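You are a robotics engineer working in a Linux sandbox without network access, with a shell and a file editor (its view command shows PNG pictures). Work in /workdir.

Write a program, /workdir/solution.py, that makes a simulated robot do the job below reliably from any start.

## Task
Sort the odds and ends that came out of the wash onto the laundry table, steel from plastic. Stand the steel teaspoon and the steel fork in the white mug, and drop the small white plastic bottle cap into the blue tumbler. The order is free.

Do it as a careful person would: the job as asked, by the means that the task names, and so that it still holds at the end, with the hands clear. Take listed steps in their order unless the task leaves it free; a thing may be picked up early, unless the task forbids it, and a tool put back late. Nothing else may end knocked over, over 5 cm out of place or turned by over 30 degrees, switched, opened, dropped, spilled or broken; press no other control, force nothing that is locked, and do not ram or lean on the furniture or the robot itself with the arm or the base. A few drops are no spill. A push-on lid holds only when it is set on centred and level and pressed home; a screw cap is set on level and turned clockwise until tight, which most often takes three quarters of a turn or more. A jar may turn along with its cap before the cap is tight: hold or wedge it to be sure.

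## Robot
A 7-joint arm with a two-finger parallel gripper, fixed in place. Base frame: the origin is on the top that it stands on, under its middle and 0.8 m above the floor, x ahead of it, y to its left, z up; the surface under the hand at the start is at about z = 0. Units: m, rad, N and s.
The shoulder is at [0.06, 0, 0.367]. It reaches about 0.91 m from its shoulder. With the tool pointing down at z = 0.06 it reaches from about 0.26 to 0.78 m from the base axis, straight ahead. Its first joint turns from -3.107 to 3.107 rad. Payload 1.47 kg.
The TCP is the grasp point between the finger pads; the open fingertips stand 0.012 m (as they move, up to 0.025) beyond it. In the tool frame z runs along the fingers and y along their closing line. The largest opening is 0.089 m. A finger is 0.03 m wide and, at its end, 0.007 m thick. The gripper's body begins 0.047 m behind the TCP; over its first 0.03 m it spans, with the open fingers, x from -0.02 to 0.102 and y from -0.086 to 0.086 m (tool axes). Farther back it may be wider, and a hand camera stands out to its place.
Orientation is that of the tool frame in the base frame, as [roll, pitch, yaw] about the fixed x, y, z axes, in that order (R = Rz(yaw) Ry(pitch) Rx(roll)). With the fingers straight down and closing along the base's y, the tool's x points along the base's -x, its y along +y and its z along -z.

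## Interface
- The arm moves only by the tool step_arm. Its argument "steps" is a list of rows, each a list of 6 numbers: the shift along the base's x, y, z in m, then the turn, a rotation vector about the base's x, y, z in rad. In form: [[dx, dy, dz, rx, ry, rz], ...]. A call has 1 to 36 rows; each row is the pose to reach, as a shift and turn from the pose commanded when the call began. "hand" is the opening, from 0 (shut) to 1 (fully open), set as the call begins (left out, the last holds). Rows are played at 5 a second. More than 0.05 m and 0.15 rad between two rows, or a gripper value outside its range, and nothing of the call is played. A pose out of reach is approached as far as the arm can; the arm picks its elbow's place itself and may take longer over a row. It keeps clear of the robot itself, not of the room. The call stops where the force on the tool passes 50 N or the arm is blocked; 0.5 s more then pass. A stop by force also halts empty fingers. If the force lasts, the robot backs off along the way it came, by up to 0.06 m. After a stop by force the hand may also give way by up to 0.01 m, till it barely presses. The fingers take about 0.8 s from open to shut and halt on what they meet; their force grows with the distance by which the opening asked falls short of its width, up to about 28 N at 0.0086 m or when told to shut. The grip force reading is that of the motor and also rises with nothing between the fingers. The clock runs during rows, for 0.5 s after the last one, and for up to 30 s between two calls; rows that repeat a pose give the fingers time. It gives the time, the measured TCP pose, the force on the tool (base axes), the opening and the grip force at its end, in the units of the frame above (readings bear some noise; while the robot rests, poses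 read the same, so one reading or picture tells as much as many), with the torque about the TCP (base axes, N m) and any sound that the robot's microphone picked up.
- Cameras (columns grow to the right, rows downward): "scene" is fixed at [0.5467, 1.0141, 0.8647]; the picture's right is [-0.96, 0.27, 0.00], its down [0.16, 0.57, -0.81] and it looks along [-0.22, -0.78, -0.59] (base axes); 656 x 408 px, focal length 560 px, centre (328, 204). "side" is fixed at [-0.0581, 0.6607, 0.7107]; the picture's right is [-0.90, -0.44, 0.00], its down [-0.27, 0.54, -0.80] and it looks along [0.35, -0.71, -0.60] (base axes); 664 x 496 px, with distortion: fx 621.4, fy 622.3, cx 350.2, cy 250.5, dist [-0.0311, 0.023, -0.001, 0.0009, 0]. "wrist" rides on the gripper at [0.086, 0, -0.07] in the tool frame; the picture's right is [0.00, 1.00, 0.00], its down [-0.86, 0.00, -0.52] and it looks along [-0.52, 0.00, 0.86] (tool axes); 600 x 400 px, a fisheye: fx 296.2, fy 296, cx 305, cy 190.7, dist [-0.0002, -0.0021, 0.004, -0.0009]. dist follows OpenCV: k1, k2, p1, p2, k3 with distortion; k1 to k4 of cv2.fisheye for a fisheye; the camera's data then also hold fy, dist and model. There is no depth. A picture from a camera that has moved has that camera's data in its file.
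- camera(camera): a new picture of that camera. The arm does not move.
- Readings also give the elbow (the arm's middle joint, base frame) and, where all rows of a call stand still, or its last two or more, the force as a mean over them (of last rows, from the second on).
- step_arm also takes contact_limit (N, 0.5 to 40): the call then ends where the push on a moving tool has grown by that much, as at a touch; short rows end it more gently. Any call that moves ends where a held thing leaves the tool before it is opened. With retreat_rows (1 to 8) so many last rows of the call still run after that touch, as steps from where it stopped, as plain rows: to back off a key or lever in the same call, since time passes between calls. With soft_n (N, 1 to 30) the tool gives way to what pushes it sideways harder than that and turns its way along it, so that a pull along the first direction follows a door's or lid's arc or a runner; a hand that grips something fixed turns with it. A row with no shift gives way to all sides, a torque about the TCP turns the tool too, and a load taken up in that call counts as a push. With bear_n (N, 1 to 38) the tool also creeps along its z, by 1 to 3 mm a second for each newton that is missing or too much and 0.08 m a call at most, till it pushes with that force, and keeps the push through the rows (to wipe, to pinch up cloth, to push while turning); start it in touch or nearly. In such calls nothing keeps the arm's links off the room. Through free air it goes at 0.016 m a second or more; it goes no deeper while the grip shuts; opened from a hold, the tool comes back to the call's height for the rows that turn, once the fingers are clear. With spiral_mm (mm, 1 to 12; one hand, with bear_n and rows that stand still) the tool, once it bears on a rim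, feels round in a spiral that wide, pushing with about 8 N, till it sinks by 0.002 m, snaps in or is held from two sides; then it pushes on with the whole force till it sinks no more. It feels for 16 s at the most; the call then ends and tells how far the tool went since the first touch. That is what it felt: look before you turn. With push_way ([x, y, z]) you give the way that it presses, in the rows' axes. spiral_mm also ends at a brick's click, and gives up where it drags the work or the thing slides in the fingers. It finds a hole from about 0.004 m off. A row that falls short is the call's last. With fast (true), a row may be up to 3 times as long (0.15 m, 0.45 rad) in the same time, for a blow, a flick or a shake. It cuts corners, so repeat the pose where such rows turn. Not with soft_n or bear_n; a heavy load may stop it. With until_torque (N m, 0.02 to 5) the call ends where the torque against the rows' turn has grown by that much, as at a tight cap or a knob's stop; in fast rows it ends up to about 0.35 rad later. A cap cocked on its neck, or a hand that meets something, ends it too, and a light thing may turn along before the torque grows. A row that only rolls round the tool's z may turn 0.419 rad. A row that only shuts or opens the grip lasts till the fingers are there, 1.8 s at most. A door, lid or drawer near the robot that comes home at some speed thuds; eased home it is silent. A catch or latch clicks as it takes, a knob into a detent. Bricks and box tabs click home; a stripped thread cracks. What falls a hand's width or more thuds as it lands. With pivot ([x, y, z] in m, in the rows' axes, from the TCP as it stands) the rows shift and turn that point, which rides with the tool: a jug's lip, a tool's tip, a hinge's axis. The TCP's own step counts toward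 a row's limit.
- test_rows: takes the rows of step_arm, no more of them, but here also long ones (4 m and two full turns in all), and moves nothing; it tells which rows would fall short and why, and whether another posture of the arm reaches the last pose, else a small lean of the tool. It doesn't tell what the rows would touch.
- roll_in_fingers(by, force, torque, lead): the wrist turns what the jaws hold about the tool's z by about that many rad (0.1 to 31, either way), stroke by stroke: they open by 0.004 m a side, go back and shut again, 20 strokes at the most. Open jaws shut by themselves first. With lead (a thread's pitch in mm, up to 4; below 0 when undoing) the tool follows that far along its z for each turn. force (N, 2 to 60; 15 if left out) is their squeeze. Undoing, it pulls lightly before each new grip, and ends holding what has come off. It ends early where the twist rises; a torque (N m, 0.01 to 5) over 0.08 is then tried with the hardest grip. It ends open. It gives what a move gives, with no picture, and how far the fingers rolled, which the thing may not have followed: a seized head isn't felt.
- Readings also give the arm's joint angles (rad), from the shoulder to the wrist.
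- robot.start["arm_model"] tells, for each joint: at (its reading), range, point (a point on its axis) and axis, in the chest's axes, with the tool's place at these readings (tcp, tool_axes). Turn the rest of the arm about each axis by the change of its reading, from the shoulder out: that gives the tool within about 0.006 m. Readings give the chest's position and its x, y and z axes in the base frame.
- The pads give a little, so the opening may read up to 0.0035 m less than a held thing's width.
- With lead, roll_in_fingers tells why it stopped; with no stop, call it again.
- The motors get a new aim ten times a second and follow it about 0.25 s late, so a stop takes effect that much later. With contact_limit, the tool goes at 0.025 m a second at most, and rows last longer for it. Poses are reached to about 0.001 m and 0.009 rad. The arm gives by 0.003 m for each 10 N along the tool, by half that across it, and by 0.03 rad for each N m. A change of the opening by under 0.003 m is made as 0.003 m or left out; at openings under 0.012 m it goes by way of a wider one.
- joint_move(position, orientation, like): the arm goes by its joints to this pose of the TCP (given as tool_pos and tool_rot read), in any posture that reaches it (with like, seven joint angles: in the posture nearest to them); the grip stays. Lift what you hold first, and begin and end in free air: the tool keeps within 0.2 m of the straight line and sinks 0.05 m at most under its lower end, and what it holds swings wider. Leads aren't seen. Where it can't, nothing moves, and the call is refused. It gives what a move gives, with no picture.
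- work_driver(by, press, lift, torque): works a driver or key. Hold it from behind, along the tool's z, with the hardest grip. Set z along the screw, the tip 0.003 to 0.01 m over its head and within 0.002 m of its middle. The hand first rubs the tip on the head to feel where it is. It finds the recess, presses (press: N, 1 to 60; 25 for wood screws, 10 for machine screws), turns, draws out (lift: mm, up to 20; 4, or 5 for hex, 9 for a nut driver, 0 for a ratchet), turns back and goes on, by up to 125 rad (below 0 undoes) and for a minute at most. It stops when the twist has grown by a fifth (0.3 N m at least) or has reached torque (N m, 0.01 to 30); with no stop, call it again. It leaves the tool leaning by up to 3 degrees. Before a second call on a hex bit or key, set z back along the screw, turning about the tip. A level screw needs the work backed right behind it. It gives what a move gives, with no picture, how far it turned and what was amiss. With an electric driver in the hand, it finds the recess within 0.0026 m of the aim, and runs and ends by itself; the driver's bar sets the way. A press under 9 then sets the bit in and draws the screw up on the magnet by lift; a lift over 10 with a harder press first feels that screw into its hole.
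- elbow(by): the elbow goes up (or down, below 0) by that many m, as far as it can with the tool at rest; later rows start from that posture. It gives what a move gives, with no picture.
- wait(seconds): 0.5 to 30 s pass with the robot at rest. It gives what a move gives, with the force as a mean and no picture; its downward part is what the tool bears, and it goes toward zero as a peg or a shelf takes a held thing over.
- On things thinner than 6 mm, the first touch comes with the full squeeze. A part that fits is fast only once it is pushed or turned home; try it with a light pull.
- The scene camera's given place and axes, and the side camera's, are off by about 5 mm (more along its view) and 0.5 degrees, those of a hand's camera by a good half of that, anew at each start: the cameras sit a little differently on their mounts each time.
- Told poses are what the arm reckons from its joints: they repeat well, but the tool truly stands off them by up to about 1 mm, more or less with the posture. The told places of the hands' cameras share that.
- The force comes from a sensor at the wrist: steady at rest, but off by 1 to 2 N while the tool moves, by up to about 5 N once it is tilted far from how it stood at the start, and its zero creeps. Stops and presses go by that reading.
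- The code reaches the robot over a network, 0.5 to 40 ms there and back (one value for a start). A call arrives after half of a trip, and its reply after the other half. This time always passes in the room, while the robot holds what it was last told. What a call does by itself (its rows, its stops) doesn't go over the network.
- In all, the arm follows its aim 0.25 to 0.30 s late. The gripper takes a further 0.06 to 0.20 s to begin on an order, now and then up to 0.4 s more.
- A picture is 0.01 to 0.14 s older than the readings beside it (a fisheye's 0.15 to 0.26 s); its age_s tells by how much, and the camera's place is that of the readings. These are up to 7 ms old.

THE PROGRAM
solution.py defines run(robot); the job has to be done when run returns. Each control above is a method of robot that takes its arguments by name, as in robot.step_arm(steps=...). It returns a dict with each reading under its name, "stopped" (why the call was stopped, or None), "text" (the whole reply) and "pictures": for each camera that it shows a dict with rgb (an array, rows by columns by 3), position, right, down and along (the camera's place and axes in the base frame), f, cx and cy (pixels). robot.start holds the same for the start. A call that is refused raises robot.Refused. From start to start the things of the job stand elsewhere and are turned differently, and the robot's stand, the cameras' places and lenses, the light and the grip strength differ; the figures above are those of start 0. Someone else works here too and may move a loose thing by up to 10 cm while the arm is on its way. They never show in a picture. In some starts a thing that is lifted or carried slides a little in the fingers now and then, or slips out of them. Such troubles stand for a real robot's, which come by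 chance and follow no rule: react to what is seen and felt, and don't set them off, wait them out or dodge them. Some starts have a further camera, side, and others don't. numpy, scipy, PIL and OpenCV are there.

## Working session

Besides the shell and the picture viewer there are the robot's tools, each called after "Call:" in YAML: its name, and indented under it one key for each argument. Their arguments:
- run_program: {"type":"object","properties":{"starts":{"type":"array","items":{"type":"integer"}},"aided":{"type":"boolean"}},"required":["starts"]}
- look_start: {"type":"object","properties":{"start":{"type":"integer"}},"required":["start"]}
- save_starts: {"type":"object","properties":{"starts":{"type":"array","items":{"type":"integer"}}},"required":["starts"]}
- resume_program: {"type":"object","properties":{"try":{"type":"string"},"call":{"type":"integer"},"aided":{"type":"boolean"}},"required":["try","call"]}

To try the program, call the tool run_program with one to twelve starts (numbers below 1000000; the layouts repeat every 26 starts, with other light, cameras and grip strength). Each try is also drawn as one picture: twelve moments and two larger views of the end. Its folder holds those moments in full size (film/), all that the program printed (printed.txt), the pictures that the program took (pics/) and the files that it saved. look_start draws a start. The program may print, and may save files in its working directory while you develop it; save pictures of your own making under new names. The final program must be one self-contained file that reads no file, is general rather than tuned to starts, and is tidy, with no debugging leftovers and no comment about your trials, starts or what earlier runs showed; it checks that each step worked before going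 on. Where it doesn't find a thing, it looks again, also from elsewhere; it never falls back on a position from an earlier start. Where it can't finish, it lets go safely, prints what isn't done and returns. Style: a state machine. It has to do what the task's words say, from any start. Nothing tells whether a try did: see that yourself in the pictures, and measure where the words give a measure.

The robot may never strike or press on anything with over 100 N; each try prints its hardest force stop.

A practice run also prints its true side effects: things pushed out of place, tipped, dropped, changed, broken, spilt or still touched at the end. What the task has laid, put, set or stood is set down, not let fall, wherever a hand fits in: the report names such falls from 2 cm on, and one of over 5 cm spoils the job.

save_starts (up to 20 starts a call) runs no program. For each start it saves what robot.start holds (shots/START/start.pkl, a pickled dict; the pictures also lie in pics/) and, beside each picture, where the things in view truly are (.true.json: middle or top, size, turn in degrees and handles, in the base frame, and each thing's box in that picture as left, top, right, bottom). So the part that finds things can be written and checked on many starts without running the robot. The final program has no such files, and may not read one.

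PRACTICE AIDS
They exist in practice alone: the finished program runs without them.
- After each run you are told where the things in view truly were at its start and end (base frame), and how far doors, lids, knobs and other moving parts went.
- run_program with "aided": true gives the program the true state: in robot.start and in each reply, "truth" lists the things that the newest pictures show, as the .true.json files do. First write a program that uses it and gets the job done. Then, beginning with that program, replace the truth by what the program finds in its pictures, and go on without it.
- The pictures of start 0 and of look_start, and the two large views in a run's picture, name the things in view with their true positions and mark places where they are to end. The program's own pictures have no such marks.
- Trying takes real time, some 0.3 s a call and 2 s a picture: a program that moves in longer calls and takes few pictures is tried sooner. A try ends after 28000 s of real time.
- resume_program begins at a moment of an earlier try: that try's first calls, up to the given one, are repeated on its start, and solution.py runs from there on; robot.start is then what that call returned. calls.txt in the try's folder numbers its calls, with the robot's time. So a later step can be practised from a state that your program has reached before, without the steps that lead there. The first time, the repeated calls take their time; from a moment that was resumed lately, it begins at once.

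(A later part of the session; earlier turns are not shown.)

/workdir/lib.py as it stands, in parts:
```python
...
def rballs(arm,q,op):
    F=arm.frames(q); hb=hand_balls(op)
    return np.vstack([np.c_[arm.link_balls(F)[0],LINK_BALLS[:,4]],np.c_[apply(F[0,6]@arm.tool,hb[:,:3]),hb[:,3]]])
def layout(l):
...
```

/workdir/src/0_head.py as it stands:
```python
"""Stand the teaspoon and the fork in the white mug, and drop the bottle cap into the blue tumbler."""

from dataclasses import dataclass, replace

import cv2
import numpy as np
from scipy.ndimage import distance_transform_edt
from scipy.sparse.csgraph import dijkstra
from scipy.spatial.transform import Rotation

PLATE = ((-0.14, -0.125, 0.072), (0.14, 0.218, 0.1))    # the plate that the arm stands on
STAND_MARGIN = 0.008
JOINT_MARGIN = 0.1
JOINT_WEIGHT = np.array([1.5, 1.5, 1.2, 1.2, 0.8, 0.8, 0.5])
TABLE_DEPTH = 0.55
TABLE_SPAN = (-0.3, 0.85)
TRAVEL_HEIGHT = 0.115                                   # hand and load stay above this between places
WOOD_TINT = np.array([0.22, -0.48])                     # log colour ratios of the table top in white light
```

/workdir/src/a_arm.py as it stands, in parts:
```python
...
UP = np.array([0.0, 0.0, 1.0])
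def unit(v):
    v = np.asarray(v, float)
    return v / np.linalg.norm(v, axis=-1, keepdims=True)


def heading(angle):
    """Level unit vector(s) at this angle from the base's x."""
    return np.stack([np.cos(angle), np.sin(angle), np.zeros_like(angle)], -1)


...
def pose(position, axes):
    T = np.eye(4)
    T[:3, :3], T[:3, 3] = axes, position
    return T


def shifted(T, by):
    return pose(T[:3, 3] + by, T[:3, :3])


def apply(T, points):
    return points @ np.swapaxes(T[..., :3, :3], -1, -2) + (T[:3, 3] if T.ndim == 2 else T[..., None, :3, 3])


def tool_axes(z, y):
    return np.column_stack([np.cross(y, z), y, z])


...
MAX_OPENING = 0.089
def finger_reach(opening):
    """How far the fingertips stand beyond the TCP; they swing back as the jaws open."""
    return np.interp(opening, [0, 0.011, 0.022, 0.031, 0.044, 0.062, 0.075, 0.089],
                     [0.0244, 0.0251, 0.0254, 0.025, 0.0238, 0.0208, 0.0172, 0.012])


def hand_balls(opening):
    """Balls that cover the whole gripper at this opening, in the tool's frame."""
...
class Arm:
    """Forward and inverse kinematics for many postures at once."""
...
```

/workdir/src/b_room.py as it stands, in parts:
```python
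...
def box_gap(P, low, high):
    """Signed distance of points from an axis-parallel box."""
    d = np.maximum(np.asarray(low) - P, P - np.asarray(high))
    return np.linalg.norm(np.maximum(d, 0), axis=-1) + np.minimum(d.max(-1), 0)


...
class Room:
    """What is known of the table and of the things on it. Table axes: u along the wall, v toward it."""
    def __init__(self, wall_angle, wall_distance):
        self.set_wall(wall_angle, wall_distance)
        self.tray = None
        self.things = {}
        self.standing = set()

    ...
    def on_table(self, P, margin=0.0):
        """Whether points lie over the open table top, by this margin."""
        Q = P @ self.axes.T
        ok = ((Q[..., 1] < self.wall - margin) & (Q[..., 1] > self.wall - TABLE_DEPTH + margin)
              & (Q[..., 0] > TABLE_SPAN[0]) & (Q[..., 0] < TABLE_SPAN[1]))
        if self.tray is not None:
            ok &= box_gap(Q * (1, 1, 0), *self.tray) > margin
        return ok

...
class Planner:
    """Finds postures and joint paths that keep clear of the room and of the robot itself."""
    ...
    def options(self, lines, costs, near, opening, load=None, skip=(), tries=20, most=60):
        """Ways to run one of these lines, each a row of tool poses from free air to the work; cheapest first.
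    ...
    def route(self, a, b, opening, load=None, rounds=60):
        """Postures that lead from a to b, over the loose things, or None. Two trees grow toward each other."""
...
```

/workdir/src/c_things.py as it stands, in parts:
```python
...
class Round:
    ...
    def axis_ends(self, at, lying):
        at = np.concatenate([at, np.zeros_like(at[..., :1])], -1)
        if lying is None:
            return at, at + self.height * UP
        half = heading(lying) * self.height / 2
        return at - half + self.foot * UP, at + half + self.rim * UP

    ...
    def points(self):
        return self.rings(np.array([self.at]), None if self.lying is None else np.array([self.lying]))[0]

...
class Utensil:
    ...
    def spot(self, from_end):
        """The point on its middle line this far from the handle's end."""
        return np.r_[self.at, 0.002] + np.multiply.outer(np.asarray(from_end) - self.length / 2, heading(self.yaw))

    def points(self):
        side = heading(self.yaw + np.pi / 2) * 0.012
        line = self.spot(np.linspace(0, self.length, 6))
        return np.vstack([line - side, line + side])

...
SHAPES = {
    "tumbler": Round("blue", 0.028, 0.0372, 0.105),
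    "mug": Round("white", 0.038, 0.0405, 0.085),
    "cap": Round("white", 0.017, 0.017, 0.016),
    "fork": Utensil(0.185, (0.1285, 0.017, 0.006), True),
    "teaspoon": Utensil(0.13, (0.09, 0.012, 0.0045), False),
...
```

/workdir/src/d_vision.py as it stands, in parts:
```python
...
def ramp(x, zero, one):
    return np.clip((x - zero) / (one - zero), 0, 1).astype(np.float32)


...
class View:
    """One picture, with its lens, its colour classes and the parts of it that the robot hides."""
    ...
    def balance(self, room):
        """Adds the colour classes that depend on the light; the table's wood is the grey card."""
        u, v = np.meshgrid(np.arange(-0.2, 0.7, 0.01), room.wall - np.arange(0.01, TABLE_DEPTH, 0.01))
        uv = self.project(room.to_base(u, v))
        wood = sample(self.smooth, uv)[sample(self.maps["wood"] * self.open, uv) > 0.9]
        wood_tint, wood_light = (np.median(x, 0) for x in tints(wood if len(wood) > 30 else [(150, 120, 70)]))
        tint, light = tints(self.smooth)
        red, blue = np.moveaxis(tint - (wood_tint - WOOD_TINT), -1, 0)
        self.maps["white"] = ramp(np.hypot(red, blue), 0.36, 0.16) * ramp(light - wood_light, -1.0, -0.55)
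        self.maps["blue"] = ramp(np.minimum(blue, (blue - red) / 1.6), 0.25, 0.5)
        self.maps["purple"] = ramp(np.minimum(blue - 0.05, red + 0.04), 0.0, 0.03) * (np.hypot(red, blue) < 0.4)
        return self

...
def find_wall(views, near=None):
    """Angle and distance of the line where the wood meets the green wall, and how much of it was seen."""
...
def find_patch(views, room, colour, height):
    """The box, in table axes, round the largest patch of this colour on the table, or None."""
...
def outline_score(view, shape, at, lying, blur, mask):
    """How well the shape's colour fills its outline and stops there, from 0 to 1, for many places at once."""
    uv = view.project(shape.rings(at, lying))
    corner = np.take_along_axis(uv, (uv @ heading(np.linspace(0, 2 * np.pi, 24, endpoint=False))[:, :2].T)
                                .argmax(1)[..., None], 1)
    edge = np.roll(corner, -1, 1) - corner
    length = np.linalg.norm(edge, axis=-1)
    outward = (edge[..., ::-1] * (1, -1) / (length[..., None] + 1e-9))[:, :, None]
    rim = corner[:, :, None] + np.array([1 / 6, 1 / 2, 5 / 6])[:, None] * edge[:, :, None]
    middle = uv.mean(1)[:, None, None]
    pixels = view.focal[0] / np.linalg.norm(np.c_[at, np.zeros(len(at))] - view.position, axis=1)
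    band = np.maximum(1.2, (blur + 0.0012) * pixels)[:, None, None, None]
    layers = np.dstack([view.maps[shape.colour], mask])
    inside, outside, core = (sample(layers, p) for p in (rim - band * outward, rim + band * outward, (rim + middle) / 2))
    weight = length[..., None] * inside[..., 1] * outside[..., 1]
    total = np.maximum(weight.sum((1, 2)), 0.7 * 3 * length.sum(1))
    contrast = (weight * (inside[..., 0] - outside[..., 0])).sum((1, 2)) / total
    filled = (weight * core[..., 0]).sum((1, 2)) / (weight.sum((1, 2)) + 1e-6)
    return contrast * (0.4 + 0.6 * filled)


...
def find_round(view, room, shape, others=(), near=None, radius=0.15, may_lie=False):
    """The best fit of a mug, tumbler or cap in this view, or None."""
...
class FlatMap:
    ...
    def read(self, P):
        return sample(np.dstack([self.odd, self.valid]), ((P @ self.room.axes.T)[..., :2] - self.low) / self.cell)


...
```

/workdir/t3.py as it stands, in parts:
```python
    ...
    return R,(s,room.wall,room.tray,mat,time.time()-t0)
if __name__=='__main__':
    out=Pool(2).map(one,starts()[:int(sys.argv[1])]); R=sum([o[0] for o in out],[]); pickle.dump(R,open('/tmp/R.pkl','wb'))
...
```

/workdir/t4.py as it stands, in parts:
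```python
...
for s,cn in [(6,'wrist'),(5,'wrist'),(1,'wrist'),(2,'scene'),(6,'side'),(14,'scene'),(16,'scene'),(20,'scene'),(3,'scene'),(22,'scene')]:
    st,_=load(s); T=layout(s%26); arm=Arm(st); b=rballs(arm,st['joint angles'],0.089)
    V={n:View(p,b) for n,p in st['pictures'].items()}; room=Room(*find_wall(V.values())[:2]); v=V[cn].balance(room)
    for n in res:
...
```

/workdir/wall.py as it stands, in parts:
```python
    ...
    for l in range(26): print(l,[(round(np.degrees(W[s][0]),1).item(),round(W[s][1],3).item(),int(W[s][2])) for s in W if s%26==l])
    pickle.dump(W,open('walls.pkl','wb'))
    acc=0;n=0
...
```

View /tmp/a.png

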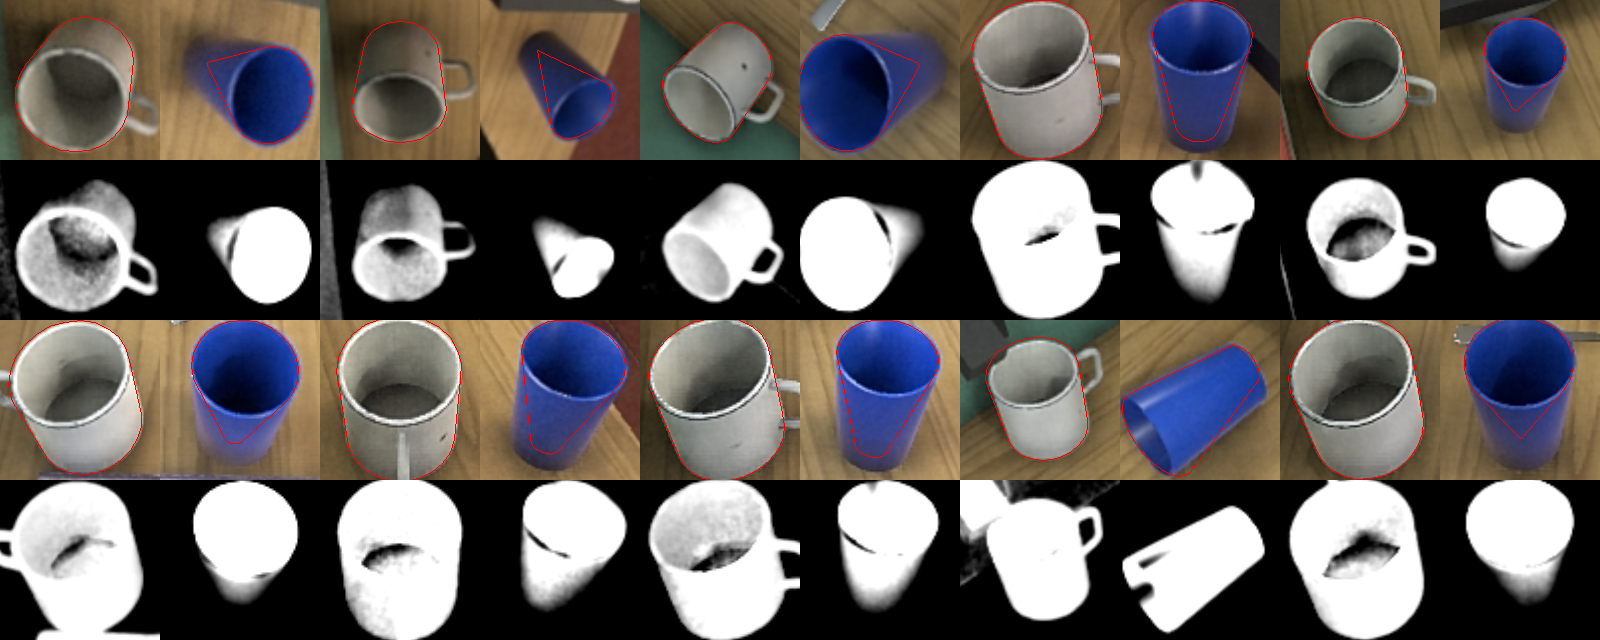

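```bash
cd /workdir; python3 - <<'E'
s=open('src/d_vision.py').read()
a=s.index('        self.maps["white"] ='); b=s.index('        self.maps["purple"]')
s=s[:a]+'''        # Glossy sides mirror the table, so both classes reach some way toward the wood's colour.
        warm = np.clip((red * WOOD_TINT[0] + blue * WOOD_TINT[1]) / (WOOD_TINT @ WOOD_TINT), 0, 0.3)
        self.maps["white"] = (ramp(np.hypot(red - warm * WOOD_TINT[0], blue - warm * WOOD_TINT[1]), 0.28, 0.12)
                              * ramp(light - wood_light, -1.1, -0.7))
        self.maps["deep blue"] = ramp(np.minimum(blue, (blue - red) / 1.6), 0.2, 0.4)
        beside = cv2.dilate(self.maps["deep blue"], cv2.getStructuringElement(cv2.MORPH_ELLIPSE, (41, 41)))
        self.maps["blue"] = (0.25 * self.maps["deep blue"]
                             + 0.75 * beside * ramp(blue, -0.3, 0.05) * ramp(blue - red, -0.5, -0.1))
'''+s[b:]
s=s.replace('''    layers = np.dstack([view.maps[shape.colour], mask])
''','''    layers = np.dstack([view.maps[shape.colour], mask, view.maps.get("deep " + shape.colour, view.maps[shape.colour])])
''').replace("(weight * core[..., 0])","(weight * core[..., 2])")
open('src/d_vision.py','w').write(s)
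s=open('src/c_things.py').read()
s=s.replace('"white", 0.038, 0.0405','"white", 0.039, 0.0415').replace('"blue", 0.028, 0.0372','"blue", 0.029, 0.0377')
open('src/c_things.py','w').write(s)
E
python3 t4.py; OMP_NUM_THREADS=1 python3 t3.py 26 | grep -E "tumbler|mug|cap"
```

```text
mug [[40.058 39.423 40.917 40.08  40.004 40.79  41.11  41.405 40.328 41.125]
 [43.192 43.661 42.063 42.33  42.928 43.289 42.651 41.553 43.555 43.411]
 [ 0.71   0.685  0.899  0.911  0.886  0.748  0.914  0.91   0.87   0.932]]
tumbler [[23.521 23.093 26.707 28.945 27.264 27.564 28.637 29.055 23.641 28.95 ]
 [38.956 38.761 38.905 39.672 39.802 38.669 39.185 38.232 43.303 38.892]
 [ 0.623  0.588  0.741  0.705  0.672  0.689  0.733  0.751  0.593  0.654]]
scene tumbler 26 / 26 score [0.297 0.558 0.653] err [0.009 0.017 0.026] bad []
scene mug 25 / 25 score [0.471 0.515 0.638] err [0.008 0.017 0.026] bad []
scene cap 25 / 26 score [0.553 0.683 0.8  ] err [0.011 0.017 0.028] bad [(3, 0.2, 0.47)]
side tumbler 25 / 26 score [0.267 0.356 0.623] err [0.005 0.013 0.034] bad [(21, 1.0, 0.19)]
side mug 25 / 25 score [0.513 0.625 0.729] err [0.007 0.011 0.013] bad []
side cap 26 / 26 score [0.641 0.695 0.806] err [0.005 0.013 0.024] bad []
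wrist tumbler 23 / 26 score [0.156 0.201 0.496] err [0.006 0.025 0.033] bad [(4, 0.0, 0), (15, 0.0, 0), (24, 0.0, 0)]
wrist mug 22 / 25 score [0.458 0.492 0.598] err [0.004 0.007 0.01 ] bad [(7, 0.4, 0.39), (12, 0.0, 0.19), (2, 0.0, 0.14)]
wrist cap 20 / 26 score [0.542 0.576 0.768] err [0.005 0.008 0.009] bad [(15, 1.0, 0.79), (17, 0.0, 0.54), (14, 0.0, 0.42)]
```

View /tmp/a.png

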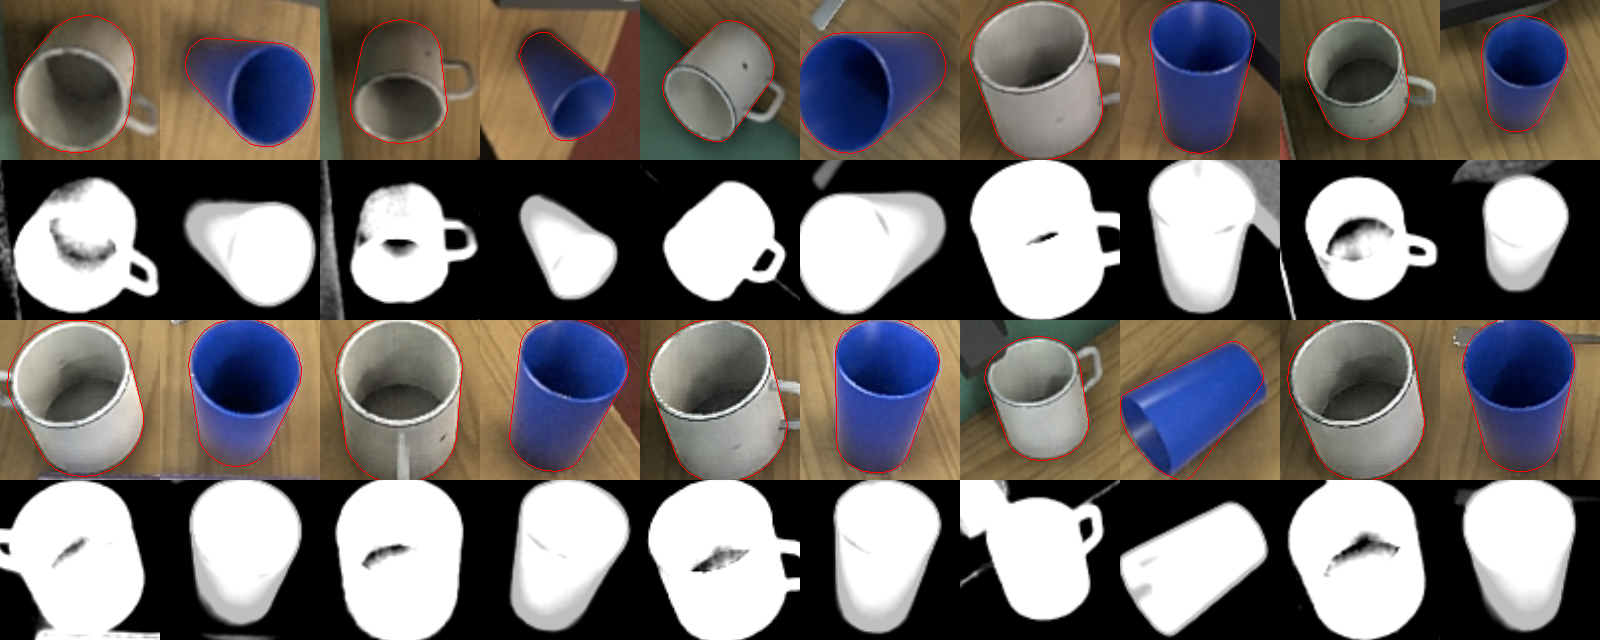

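```bash
cd /workdir
python3 - <<'E'
s=open('src/d_vision.py').read()
s=s.replace("for p in (rim - band * outward, rim + band * outward, (rim + middle) / 2))","for p in (rim + (0.7 - band) * outward, rim + (0.7 + band) * outward,\n                                                         (rim + middle) / 2))")
open('src/d_vision.py','w').write(s)
s=open('src/c_things.py').read()
s=s.replace('"white", 0.039, 0.0415','"white", 0.039, 0.041').replace('"blue", 0.029, 0.0377','"blue", 0.027, 0.0375')
open('src/c_things.py','w').write(s)
s=open('src/b_room.py').read()
s=s.replace("        self.tray = None\n","        self.tray = self.mat = None\n")
s=s.replace("""        if self.tray is not None:
            gaps.append(box_gap(Q, *self.tray))
""","""        gaps += [box_gap(Q, *box) for box in (self.tray, self.mat) if box is not None]
""")
open('src/b_room.py','w').write(s)
E
cat > src/e_plans.py <<'E'
# ---------------------------------------------------------------- ways to look, take and put

WRIST_CAMERA = np.array([0.086, 0.0, -0.07])     # its place in the tool's frame
WRIST_AIM = np.array([-0.37, 0.0, 0.93])         # a line of sight that passes well clear of the fingers
FINGER_HALF_WIDTH = 0.015
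LINE_SHARES = np.array([1, 0.75, 0.5, 0.25, 0.1, 0])


@dataclass
class Hold:
    """A thing in the hand: where it lay, the tool's pose when the jaws shut on it, and the opening on it."""
    name: str
    thing: object
    taken_at: np.ndarray
    width: float

    def in_tool(self, points):
        return apply(np.linalg.inv(self.taken_at), points)

    @property
    def spine(self):
        """The thing's upper and lower end, as it is to stand, in the tool's frame; the jaws have centred it."""
        if isinstance(self.thing, Utensil):
            ends = self.thing.spot([0, self.thing.length])
        else:
            ends = np.array(self.thing.axis_ends(np.array(self.thing.at), self.thing.lying)[::-1])
        return self.in_tool(ends) * (1, 0, 1)

    @property
    def balls(self):
        top, bottom = self.spine
        if isinstance(self.thing, Utensil):
            line = np.linspace(top, bottom + 0.004 * unit(top - bottom), 12)
            head = np.vstack([line[-3:] + (0, y, 0) for y in (-0.008, 0.008)])
            return np.c_[np.vstack([line, head]), np.full(18, 0.004)]
        rings = self.in_tool(self.thing.points())
        rings[:, 1] -= rings[:, 1].mean()
        return np.c_[rings[::2], np.full(len(rings) // 2, 0.001)]

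    def pose_for(self, bottom_at, up, side):
        """The tool's pose that has the thing's lower end at this place, its spine along up and the jaws along side."""
        top, bottom = self.spine
        R = tool_axes(up, side) @ tool_axes(unit(top - bottom), np.array([0.0, 1.0, 0.0])).T
        return pose(bottom_at - R @ bottom, R)


def lowest(T, opening, load=None):
    balls = hand_balls(opening) if load is None else np.vstack([hand_balls(opening), load])
    return (apply(T, balls[:, :3])[:, 2] - balls[:, 3]).min()


def approach(T, opening, way=UP, load=None):
    """The straight line that comes down along way from the travel height to the pose T."""
    rise = max(0.03, TRAVEL_HEIGHT + 0.004 - lowest(T, opening, load))
    return [shifted(T, way / way[2] * rise * share) for share in LINE_SHARES]


def pinch_pose(point, ahead, pitch, flip, opening):
    """The fingertips round this point on the table, pointing along ahead by pitch. flip: the camera is behind."""
    R = tool_axes(ahead * np.sin(pitch) - UP * np.cos(pitch), np.cross(UP, ahead) * (1 if flip else -1))
    corner = -FINGER_HALF_WIDTH * np.sign(R[2, 0]) if abs(pitch) > 0.05 else 0.0
    return pose(np.array([point[0], point[1], 0.0]) - R @ (corner, 0, finger_reach(opening)), R)


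def approach_ways(T):
    """Straight down, and along the fingers if these lean."""
    return [UP] if T[2, 2] < -0.98 else [UP, -T[:3, 2]]


def handle_grasps(utensil):
    """Grasps near the handle's end, from which the utensil can be stood up: (lines, costs)."""
    lines, costs = [], []
    for from_end in np.arange(0.006, utensil.length - 0.095, 0.011):
        for degrees, flip in product((-20, -10, 0, 10, 20, 30, 40), (False, True)):
            T = pinch_pose(utensil.spot(from_end + (0.01 if degrees == 0 else 0)), heading(utensil.yaw),
                           np.radians(degrees), flip, PINCH_OPENING)
            for way in approach_ways(T):
                lines.append(approach(T, PINCH_OPENING, way))
                costs.append(12 * abs(from_end - 0.012) + PITCH_COST[degrees] + 0.1 * (way[2] < 1))
    return lines, costs


def stand_in_mug(hold, mug):
    """Lines that lower the held utensil into the mug, leaning as it will rest there: (lines, costs)."""
    lines, costs, load = [], [], hold.balls
    top, bottom = hold.spine
    side = np.sign(np.cross(unit(top - bottom), (0, 0, 1.0))[1])
    for way, degrees in product(np.radians(np.arange(0, 360, 15)), (28, 20, 10)):
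        lean, ahead = np.radians(degrees), heading(way)
        foot = np.r_[mug.at, MUG_FLOOR] - ahead * min(0.02, 0.04 * np.tan(lean))
        T = hold.pose_for(foot, UP * np.cos(lean) + ahead * np.sin(lean), side * np.cross(UP, ahead))
        mouth = np.r_[mug.at, mug.height] - foot
        above = approach(shifted(T, mouth), hold.width, UP, load)[0]
        lines.append([above] + [shifted(T, mouth * share) for share in (1, 0.66, 0.33, 0.0)])
        costs.append(0.02 * (28 - degrees))
    return lines, costs


def cap_grasps(cap):
    lines, costs = [], []
    for way, degrees in product(np.radians(np.arange(0, 360, 15)), (0, 12, 24, 36, 48, -12)):
        pitch = np.radians(degrees)
        T = pinch_pose(cap.at, heading(way), pitch, False, cap.rim * 2)
        T = shifted(T, 0.002 * UP + heading(way) * np.clip(-0.04 * pitch, -0.009, 0.009))
        for way_in in approach_ways(T):
            lines.append(approach(T, CAP_OPENING, way_in))
            costs.append(0.012 * abs(degrees) + 0.1 * (way_in[2] < 1))
    return lines, costs


def over_tumbler(hold, tumbler):
    """Lines that bring the held cap down to the tumbler's mouth."""
    lines, costs = [], []
    middle, load = hold.spine.mean(0), hold.balls
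    for way, degrees in product(np.radians(np.arange(0, 360, 20)), (0, 15, 30, 45, -15)):
        R = pinch_pose((0, 0), heading(way), np.radians(degrees), False, hold.width)[:3, :3]
        T = pose(np.r_[tumbler.at, 0] - R @ middle, R)
        T = shifted(T, UP * (tumbler.height + 0.005 - lowest(T, hold.width + 0.012)))
        lines.append(approach(T, hold.width, UP, load)[::5])
        costs.append(0.012 * abs(degrees))
    return lines, costs


def lying_grasps(tumbler):
    """Grasps across a lying tumbler, near its mouth, with the fingers pointing toward its foot."""
    lines, costs = [], []
    foot, mouth = tumbler.axis_ends(np.array(tumbler.at), tumbler.lying)
    ahead = -heading(tumbler.lying)
    for degrees, flip, from_mouth in product((0, 15, 30, 45), (False, True), (0.032, 0.045)):
        R = pinch_pose((0, 0), ahead, np.radians(degrees), flip, MAX_OPENING)[:3, :3]
        T = pose(mouth + unit(foot - mouth) * from_mouth - R @ (0, 0, 0.005), R)
        if np.linalg.norm(T[:3, 3] - 0.047 * R[:, 2] - (mouth + tumbler.rim * UP)) > 0.012:
            lines += [approach(T, MAX_OPENING, way) for way in approach_ways(T)]
            costs += [0.015 * (45 - degrees) + 0.1 * (way[2] < 1) for way in approach_ways(T)]
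    return lines, costs


def stand_on_table(hold, room):
    """Lines that set the held tumbler upright, close to where it lay."""
    lines, costs, load = [], [], hold.balls
    top, bottom = hold.spine
    side = np.sign(np.cross(unit(top - bottom), (0, 0, 1.0))[1])
    for shift in [np.zeros(3)] + list(0.03 * heading(np.arange(6) * np.pi / 3)):
        foot = np.r_[hold.thing.at, 0] + shift
        if room.on_table(foot, hold.thing.rim):
            for way in np.radians(np.arange(0, 360, 20)):
                T = hold.pose_for(foot, UP, side * heading(way))
                lines.append(approach(T, hold.width, UP, load))
                costs.append(10 * np.linalg.norm(shift))
    return lines, costs


def viewpoints(target, distance, blocked, slants=(0, 15, 30), way=None):
    """Tool poses from which the hand's camera sees the target. blocked tells which points lie in something."""
    lines, costs = [], []
    ways = np.radians(np.arange(0, 360, 30)) if way is None else way + np.array([-0.3, 0, 0.3])
    for slant, way, roll in product(np.radians(slants), ways, np.radians(np.arange(0, 360, 45))):
        sight = -UP * np.cos(slant) - heading(way) * np.sin(slant)
        if (slant == 0 and way != ways[0]) or blocked(target - np.outer(np.arange(0.02, distance, 0.02), sight)).any():
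            continue
        side = unit(np.cross(sight, heading(roll)))
        R = tool_axes(sight, side) @ tool_axes(unit(WRIST_AIM), np.array([0.0, 1.0, 0.0])).T
        T = pose(target - distance * sight - R @ WRIST_CAMERA, R)
        if lowest(T, MAX_OPENING) > TRAVEL_HEIGHT:
            lines.append([T])
            costs.append(0.7 * slant + 0.4 * (1 + R[2, 2]))
    return lines, costs
E
sed -i 's/^from dataclasses import dataclass, replace/from dataclasses import dataclass, replace\nfrom itertools import product/' src/0_head.py
cat >> src/0_head.py <<'E'
MUG_FLOOR = 0.006
PINCH_OPENING = 0.03
CAP_OPENING = 0.054
PITCH_COST = {-20: 1.2, -10: 0.6, 0: 0.0, 10: 0.2, 20: 0.3, 30: 0.4, 40: 0.5}
E
cat > t5.py <<'E'
from lib import *
import pickle,time,sys
from multiprocessing import Pool
W=pickle.load(open('walls.pkl','rb'))
MUGS={0:((0.567,0.084),3),8:None}
def setup(l):
    st,_=load(l); arm=Arm(st); b=rballs(arm,st['joint angles'],0.089)
    V={n:View(p,b) for n,p in st['pictures'].items()}; room=Room(*find_wall(V.values())[:2])
    for v in V.values(): v.balance(room)
    room.tray=find_patch(V.values(),room,'pink',0.035); room.things=layout(l)
    if 'mug' not in room.things: room.things['mug']=find_round(V['side'],room,SHAPES['mug'])
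    return st,arm,room,Planner(arm,room)
def desc(T): return 'tilt %d'%np.degrees(np.arccos(-T[2,2]))
def one(l):
    st,arm,room,pl=setup(l); out=f'{l}:'; q0=np.array([room.angle+0.9,0,0,2.3,0,0.8,0]); th=room.things; t0=time.time()
    if th['tumbler'].lying is not None:
        L,C=lying_grasps(th['tumbler']); o=pl.options(L,C,q0,0.089,skip=('tumbler',)); T=L[o[0][1]][-1]
        h=Hold('tumbler',th['tumbler'],T,0.068); L,C=stand_on_table(h,room); o2=pl.options(L,C,q0,0.089,h.balls,skip=('tumbler',))
        out+=f' right {desc(T)} {desc(L[o2[0][1]][-1])}'; th['tumbler']=replace(th['tumbler'],lying=None)
    L,C=cap_grasps(th['cap']); o=pl.options(L,C,q0,CAP_OPENING,skip=('cap',))
    if o:
        T=L[o[0][1]][-1]; h=Hold('cap',th.pop('cap'),T,0.034); L,C=over_tumbler(h,th['tumbler']); o2=pl.options(L,C,q0,0.046,h.balls,skip=('in tumbler',))
        out+=f' cap {desc(T)} {o[0][0]:.1f}/'+(f'{desc(L[o2[0][1]][-1])}' if o2 else 'NONE')
    else: out+=' cap NONE'
    for n in('teaspoon','fork'):
        u=th.pop(n); L,C=handle_grasps(u); o=pl.options(L,C,q0,PINCH_OPENING,most=120); seen=set(); res=' NOGRASP' if not o else ' NOINSERT'
        for c,i,p in o:
            if i in seen: continue
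            seen.add(i); T=L[i][-1]; h=Hold(n,u,T,0.012); L2,C2=stand_in_mug(h,th['mug']); o2=pl.options(L2,C2,p[0],PINCH_OPENING,h.balls,skip=('in mug',),tries=10)
            if o2:
                a=heading(u.yaw); res=f' pitch {np.degrees(np.arcsin(T[:3,2]@a)):.0f} {"B" if T[:3,0]@a>0 else "A"} s={(T[:3,3]+0.025*T[:3,2]-u.spot(0))@a:.3f} c={c:.1f} n{len(seen)} ins {desc(L2[o2[0][1]][-1])} c={o2[0][0]:.1f} route {pl.route(p[0],o2[0][2][0],0.012,h.balls) is not None}'; break
            if len(seen)>8: break
        out+=f' | {n[:4]}'+res; room.standing.add(n)
    return out+f' {time.time()-t0:.0f}s'
if __name__=='__main__':
    for o in Pool(2).map(one,range(26)): print(o)
E
OMP_NUM_THREADS=1 python3 t5.py
```

```text
0: cap tilt 11 0.7/tilt 0 | teas NOGRASP | fork pitch 0 B s=0.071 c=1.6 n1 ins tilt 70 c=0.8 route True 2s
1: cap tilt 24 1.1/tilt 14 | teas pitch 0 B s=0.027 c=0.6 n1 ins tilt 80 c=1.0 route True | fork pitch 40 B s=0.017 c=1.4 n7 ins tilt 40 c=1.2 route True 4s
2: cap tilt 48 1.4/tilt 14 | teas pitch 0 A s=0.027 c=0.5 n1 ins tilt 70 c=1.0 route True | fork pitch 30 A s=0.019 c=0.9 n1 ins tilt 31 c=0.5 route True 3s
3: right tilt 29 tilt 54 cap tilt 36 1.7/tilt 0 | teas pitch 0 B s=0.038 c=0.6 n1 ins tilt 62 c=1.0 route True | fork pitch 0 A s=0.027 c=1.1 n1 ins tilt 80 c=1.0 route True 3s
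4: cap tilt 11 0.5/tilt 14 | teas pitch 10 B s=0.032 c=1.6 n1 ins tilt 60 c=0.9 route True | fork NOGRASP 2s
5: cap tilt 0 0.5/tilt 14 | teas pitch -10 A s=0.013 c=2.1 n1 ins tilt 80 c=0.8 route True | fork pitch 0 A s=0.027 c=0.4 n1 ins tilt 70 c=1.0 route True 5s
6: cap tilt 24 1.1/tilt 14 | teas pitch 0 A s=0.027 c=0.4 n1 ins tilt 70 c=0.9 route True | fork pitch 0 A s=0.016 c=0.4 n1 ins tilt 80 c=1.0 route True 3s
7: cap tilt 11 0.6/tilt 14 | teas pitch -20 B s=0.014 c=2.8 n1 ins tilt 81 c=1.9 route True | fork pitch -20 B s=0.069 c=3.0 n1 ins tilt 82 c=1.6 route True 2s
8: cap tilt 0 0.3/tilt 0 | teas pitch 0 B s=0.016 c=1.0 n1 ins tilt 70 c=0.7 route True | fork pitch 10 A s=0.032 c=1.2 n1 ins tilt 52 c=0.7 route True 3s
9: cap tilt 11 0.4/tilt 0 | teas pitch 30 A s=0.030 c=0.7 n1 ins tilt 40 c=0.8 route True | fork pitch 20 B s=0.020 c=1.1 n1 ins tilt 50 c=0.8 route True 4s
10: cap tilt 11 0.5/tilt 0 | teas NOGRASP | fork pitch 0 B s=0.027 c=0.4 n1 ins tilt 70 c=0.7 route True 2s
11: cap NONE | teas NOGRASP | fork pitch 30 A s=0.019 c=0.9 n1 ins tilt 32 c=0.5 route True 1s
12: cap tilt 0 0.8/tilt 0 | teas NOGRASP | fork pitch 20 A s=0.020 c=0.7 n1 ins tilt 50 c=0.7 route True 2s
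13: cap tilt 11 0.7/tilt 0 | teas pitch 0 B s=0.038 c=1.3 n1 ins tilt 62 c=1.1 route True | fork pitch 20 A s=0.020 c=0.6 n1 ins tilt 42 c=0.5 route True 3s
14: cap tilt 11 0.4/tilt 0 | teas pitch 20 A s=0.020 c=0.7 n1 ins tilt 42 c=0.6 route True | fork pitch 0 B s=0.016 c=1.2 n1 ins tilt 62 c=0.7 route True 3s
15: cap NONE | teas NOGRASP | fork pitch 0 A s=0.027 c=1.2 n1 ins tilt 62 c=0.6 route True 1s
16: cap tilt 48 1.1/tilt 0 | teas pitch 10 B s=0.021 c=1.2 n1 ins tilt 59 c=0.8 route True | fork pitch 0 A s=0.049 c=1.7 n1 ins tilt 62 c=0.9 route True 2s
17: cap tilt 48 1.4/tilt 14 | teas pitch -20 B s=0.014 c=1.9 n1 ins tilt 82 c=1.1 route True | fork pitch 10 A s=0.021 c=0.6 n1 ins tilt 70 c=0.8 route True 2s
18: cap tilt 0 0.5/tilt 0 | teas pitch 0 B s=0.027 c=0.6 n1 ins tilt 80 c=0.9 route True | fork pitch -20 B s=0.047 c=2.7 n2 ins tilt 90 c=1.3 route True 3s
19: cap tilt 24 1.1/tilt 14 | teas pitch 0 A s=0.016 c=0.3 n1 ins tilt 70 c=0.5 route True | fork pitch 0 A s=0.027 c=0.2 n1 ins tilt 70 c=0.5 route True 3s
20: cap tilt 0 0.3/tilt 14 | teas pitch -20 B s=0.014 c=2.0 n1 ins tilt 81 c=1.2 route True | fork pitch 0 A s=0.027 c=0.3 n1 ins tilt 62 c=0.5 route True 3s
21: cap tilt 11 0.9/tilt 0 | teas pitch 0 B s=0.027 c=0.8 n1 ins tilt 70 c=0.9 route True | fork pitch 0 B s=0.093 c=1.5 n1 ins tilt 62 c=1.1 route True 2s
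22: cap tilt 24 1.0/tilt 0 | teas pitch 0 B s=0.038 c=1.1 n1 ins tilt 62 c=1.2 route True | fork pitch 10 A s=0.021 c=0.9 n1 ins tilt 59 c=0.5 route True 2s
23: cap NONE | teas pitch -20 B s=0.014 c=3.1 n1 ins tilt 90 c=1.5 route True | fork pitch 0 A s=0.027 c=0.4 n1 ins tilt 80 c=1.1 route True 2s
24: cap tilt 36 1.6/tilt 0 | teas NOGRASP | fork pitch 20 B s=0.053 c=1.5 n1 ins tilt 42 c=0.7 route True 1s
25: cap tilt 11 0.9/tilt 14 | teas pitch 30 A s=0.030 c=0.9 n1 ins tilt 32 c=0.7 route True | fork pitch 10 B s=0.087 c=1.9 n1 ins tilt 59 c=0.9 route True 3s
```

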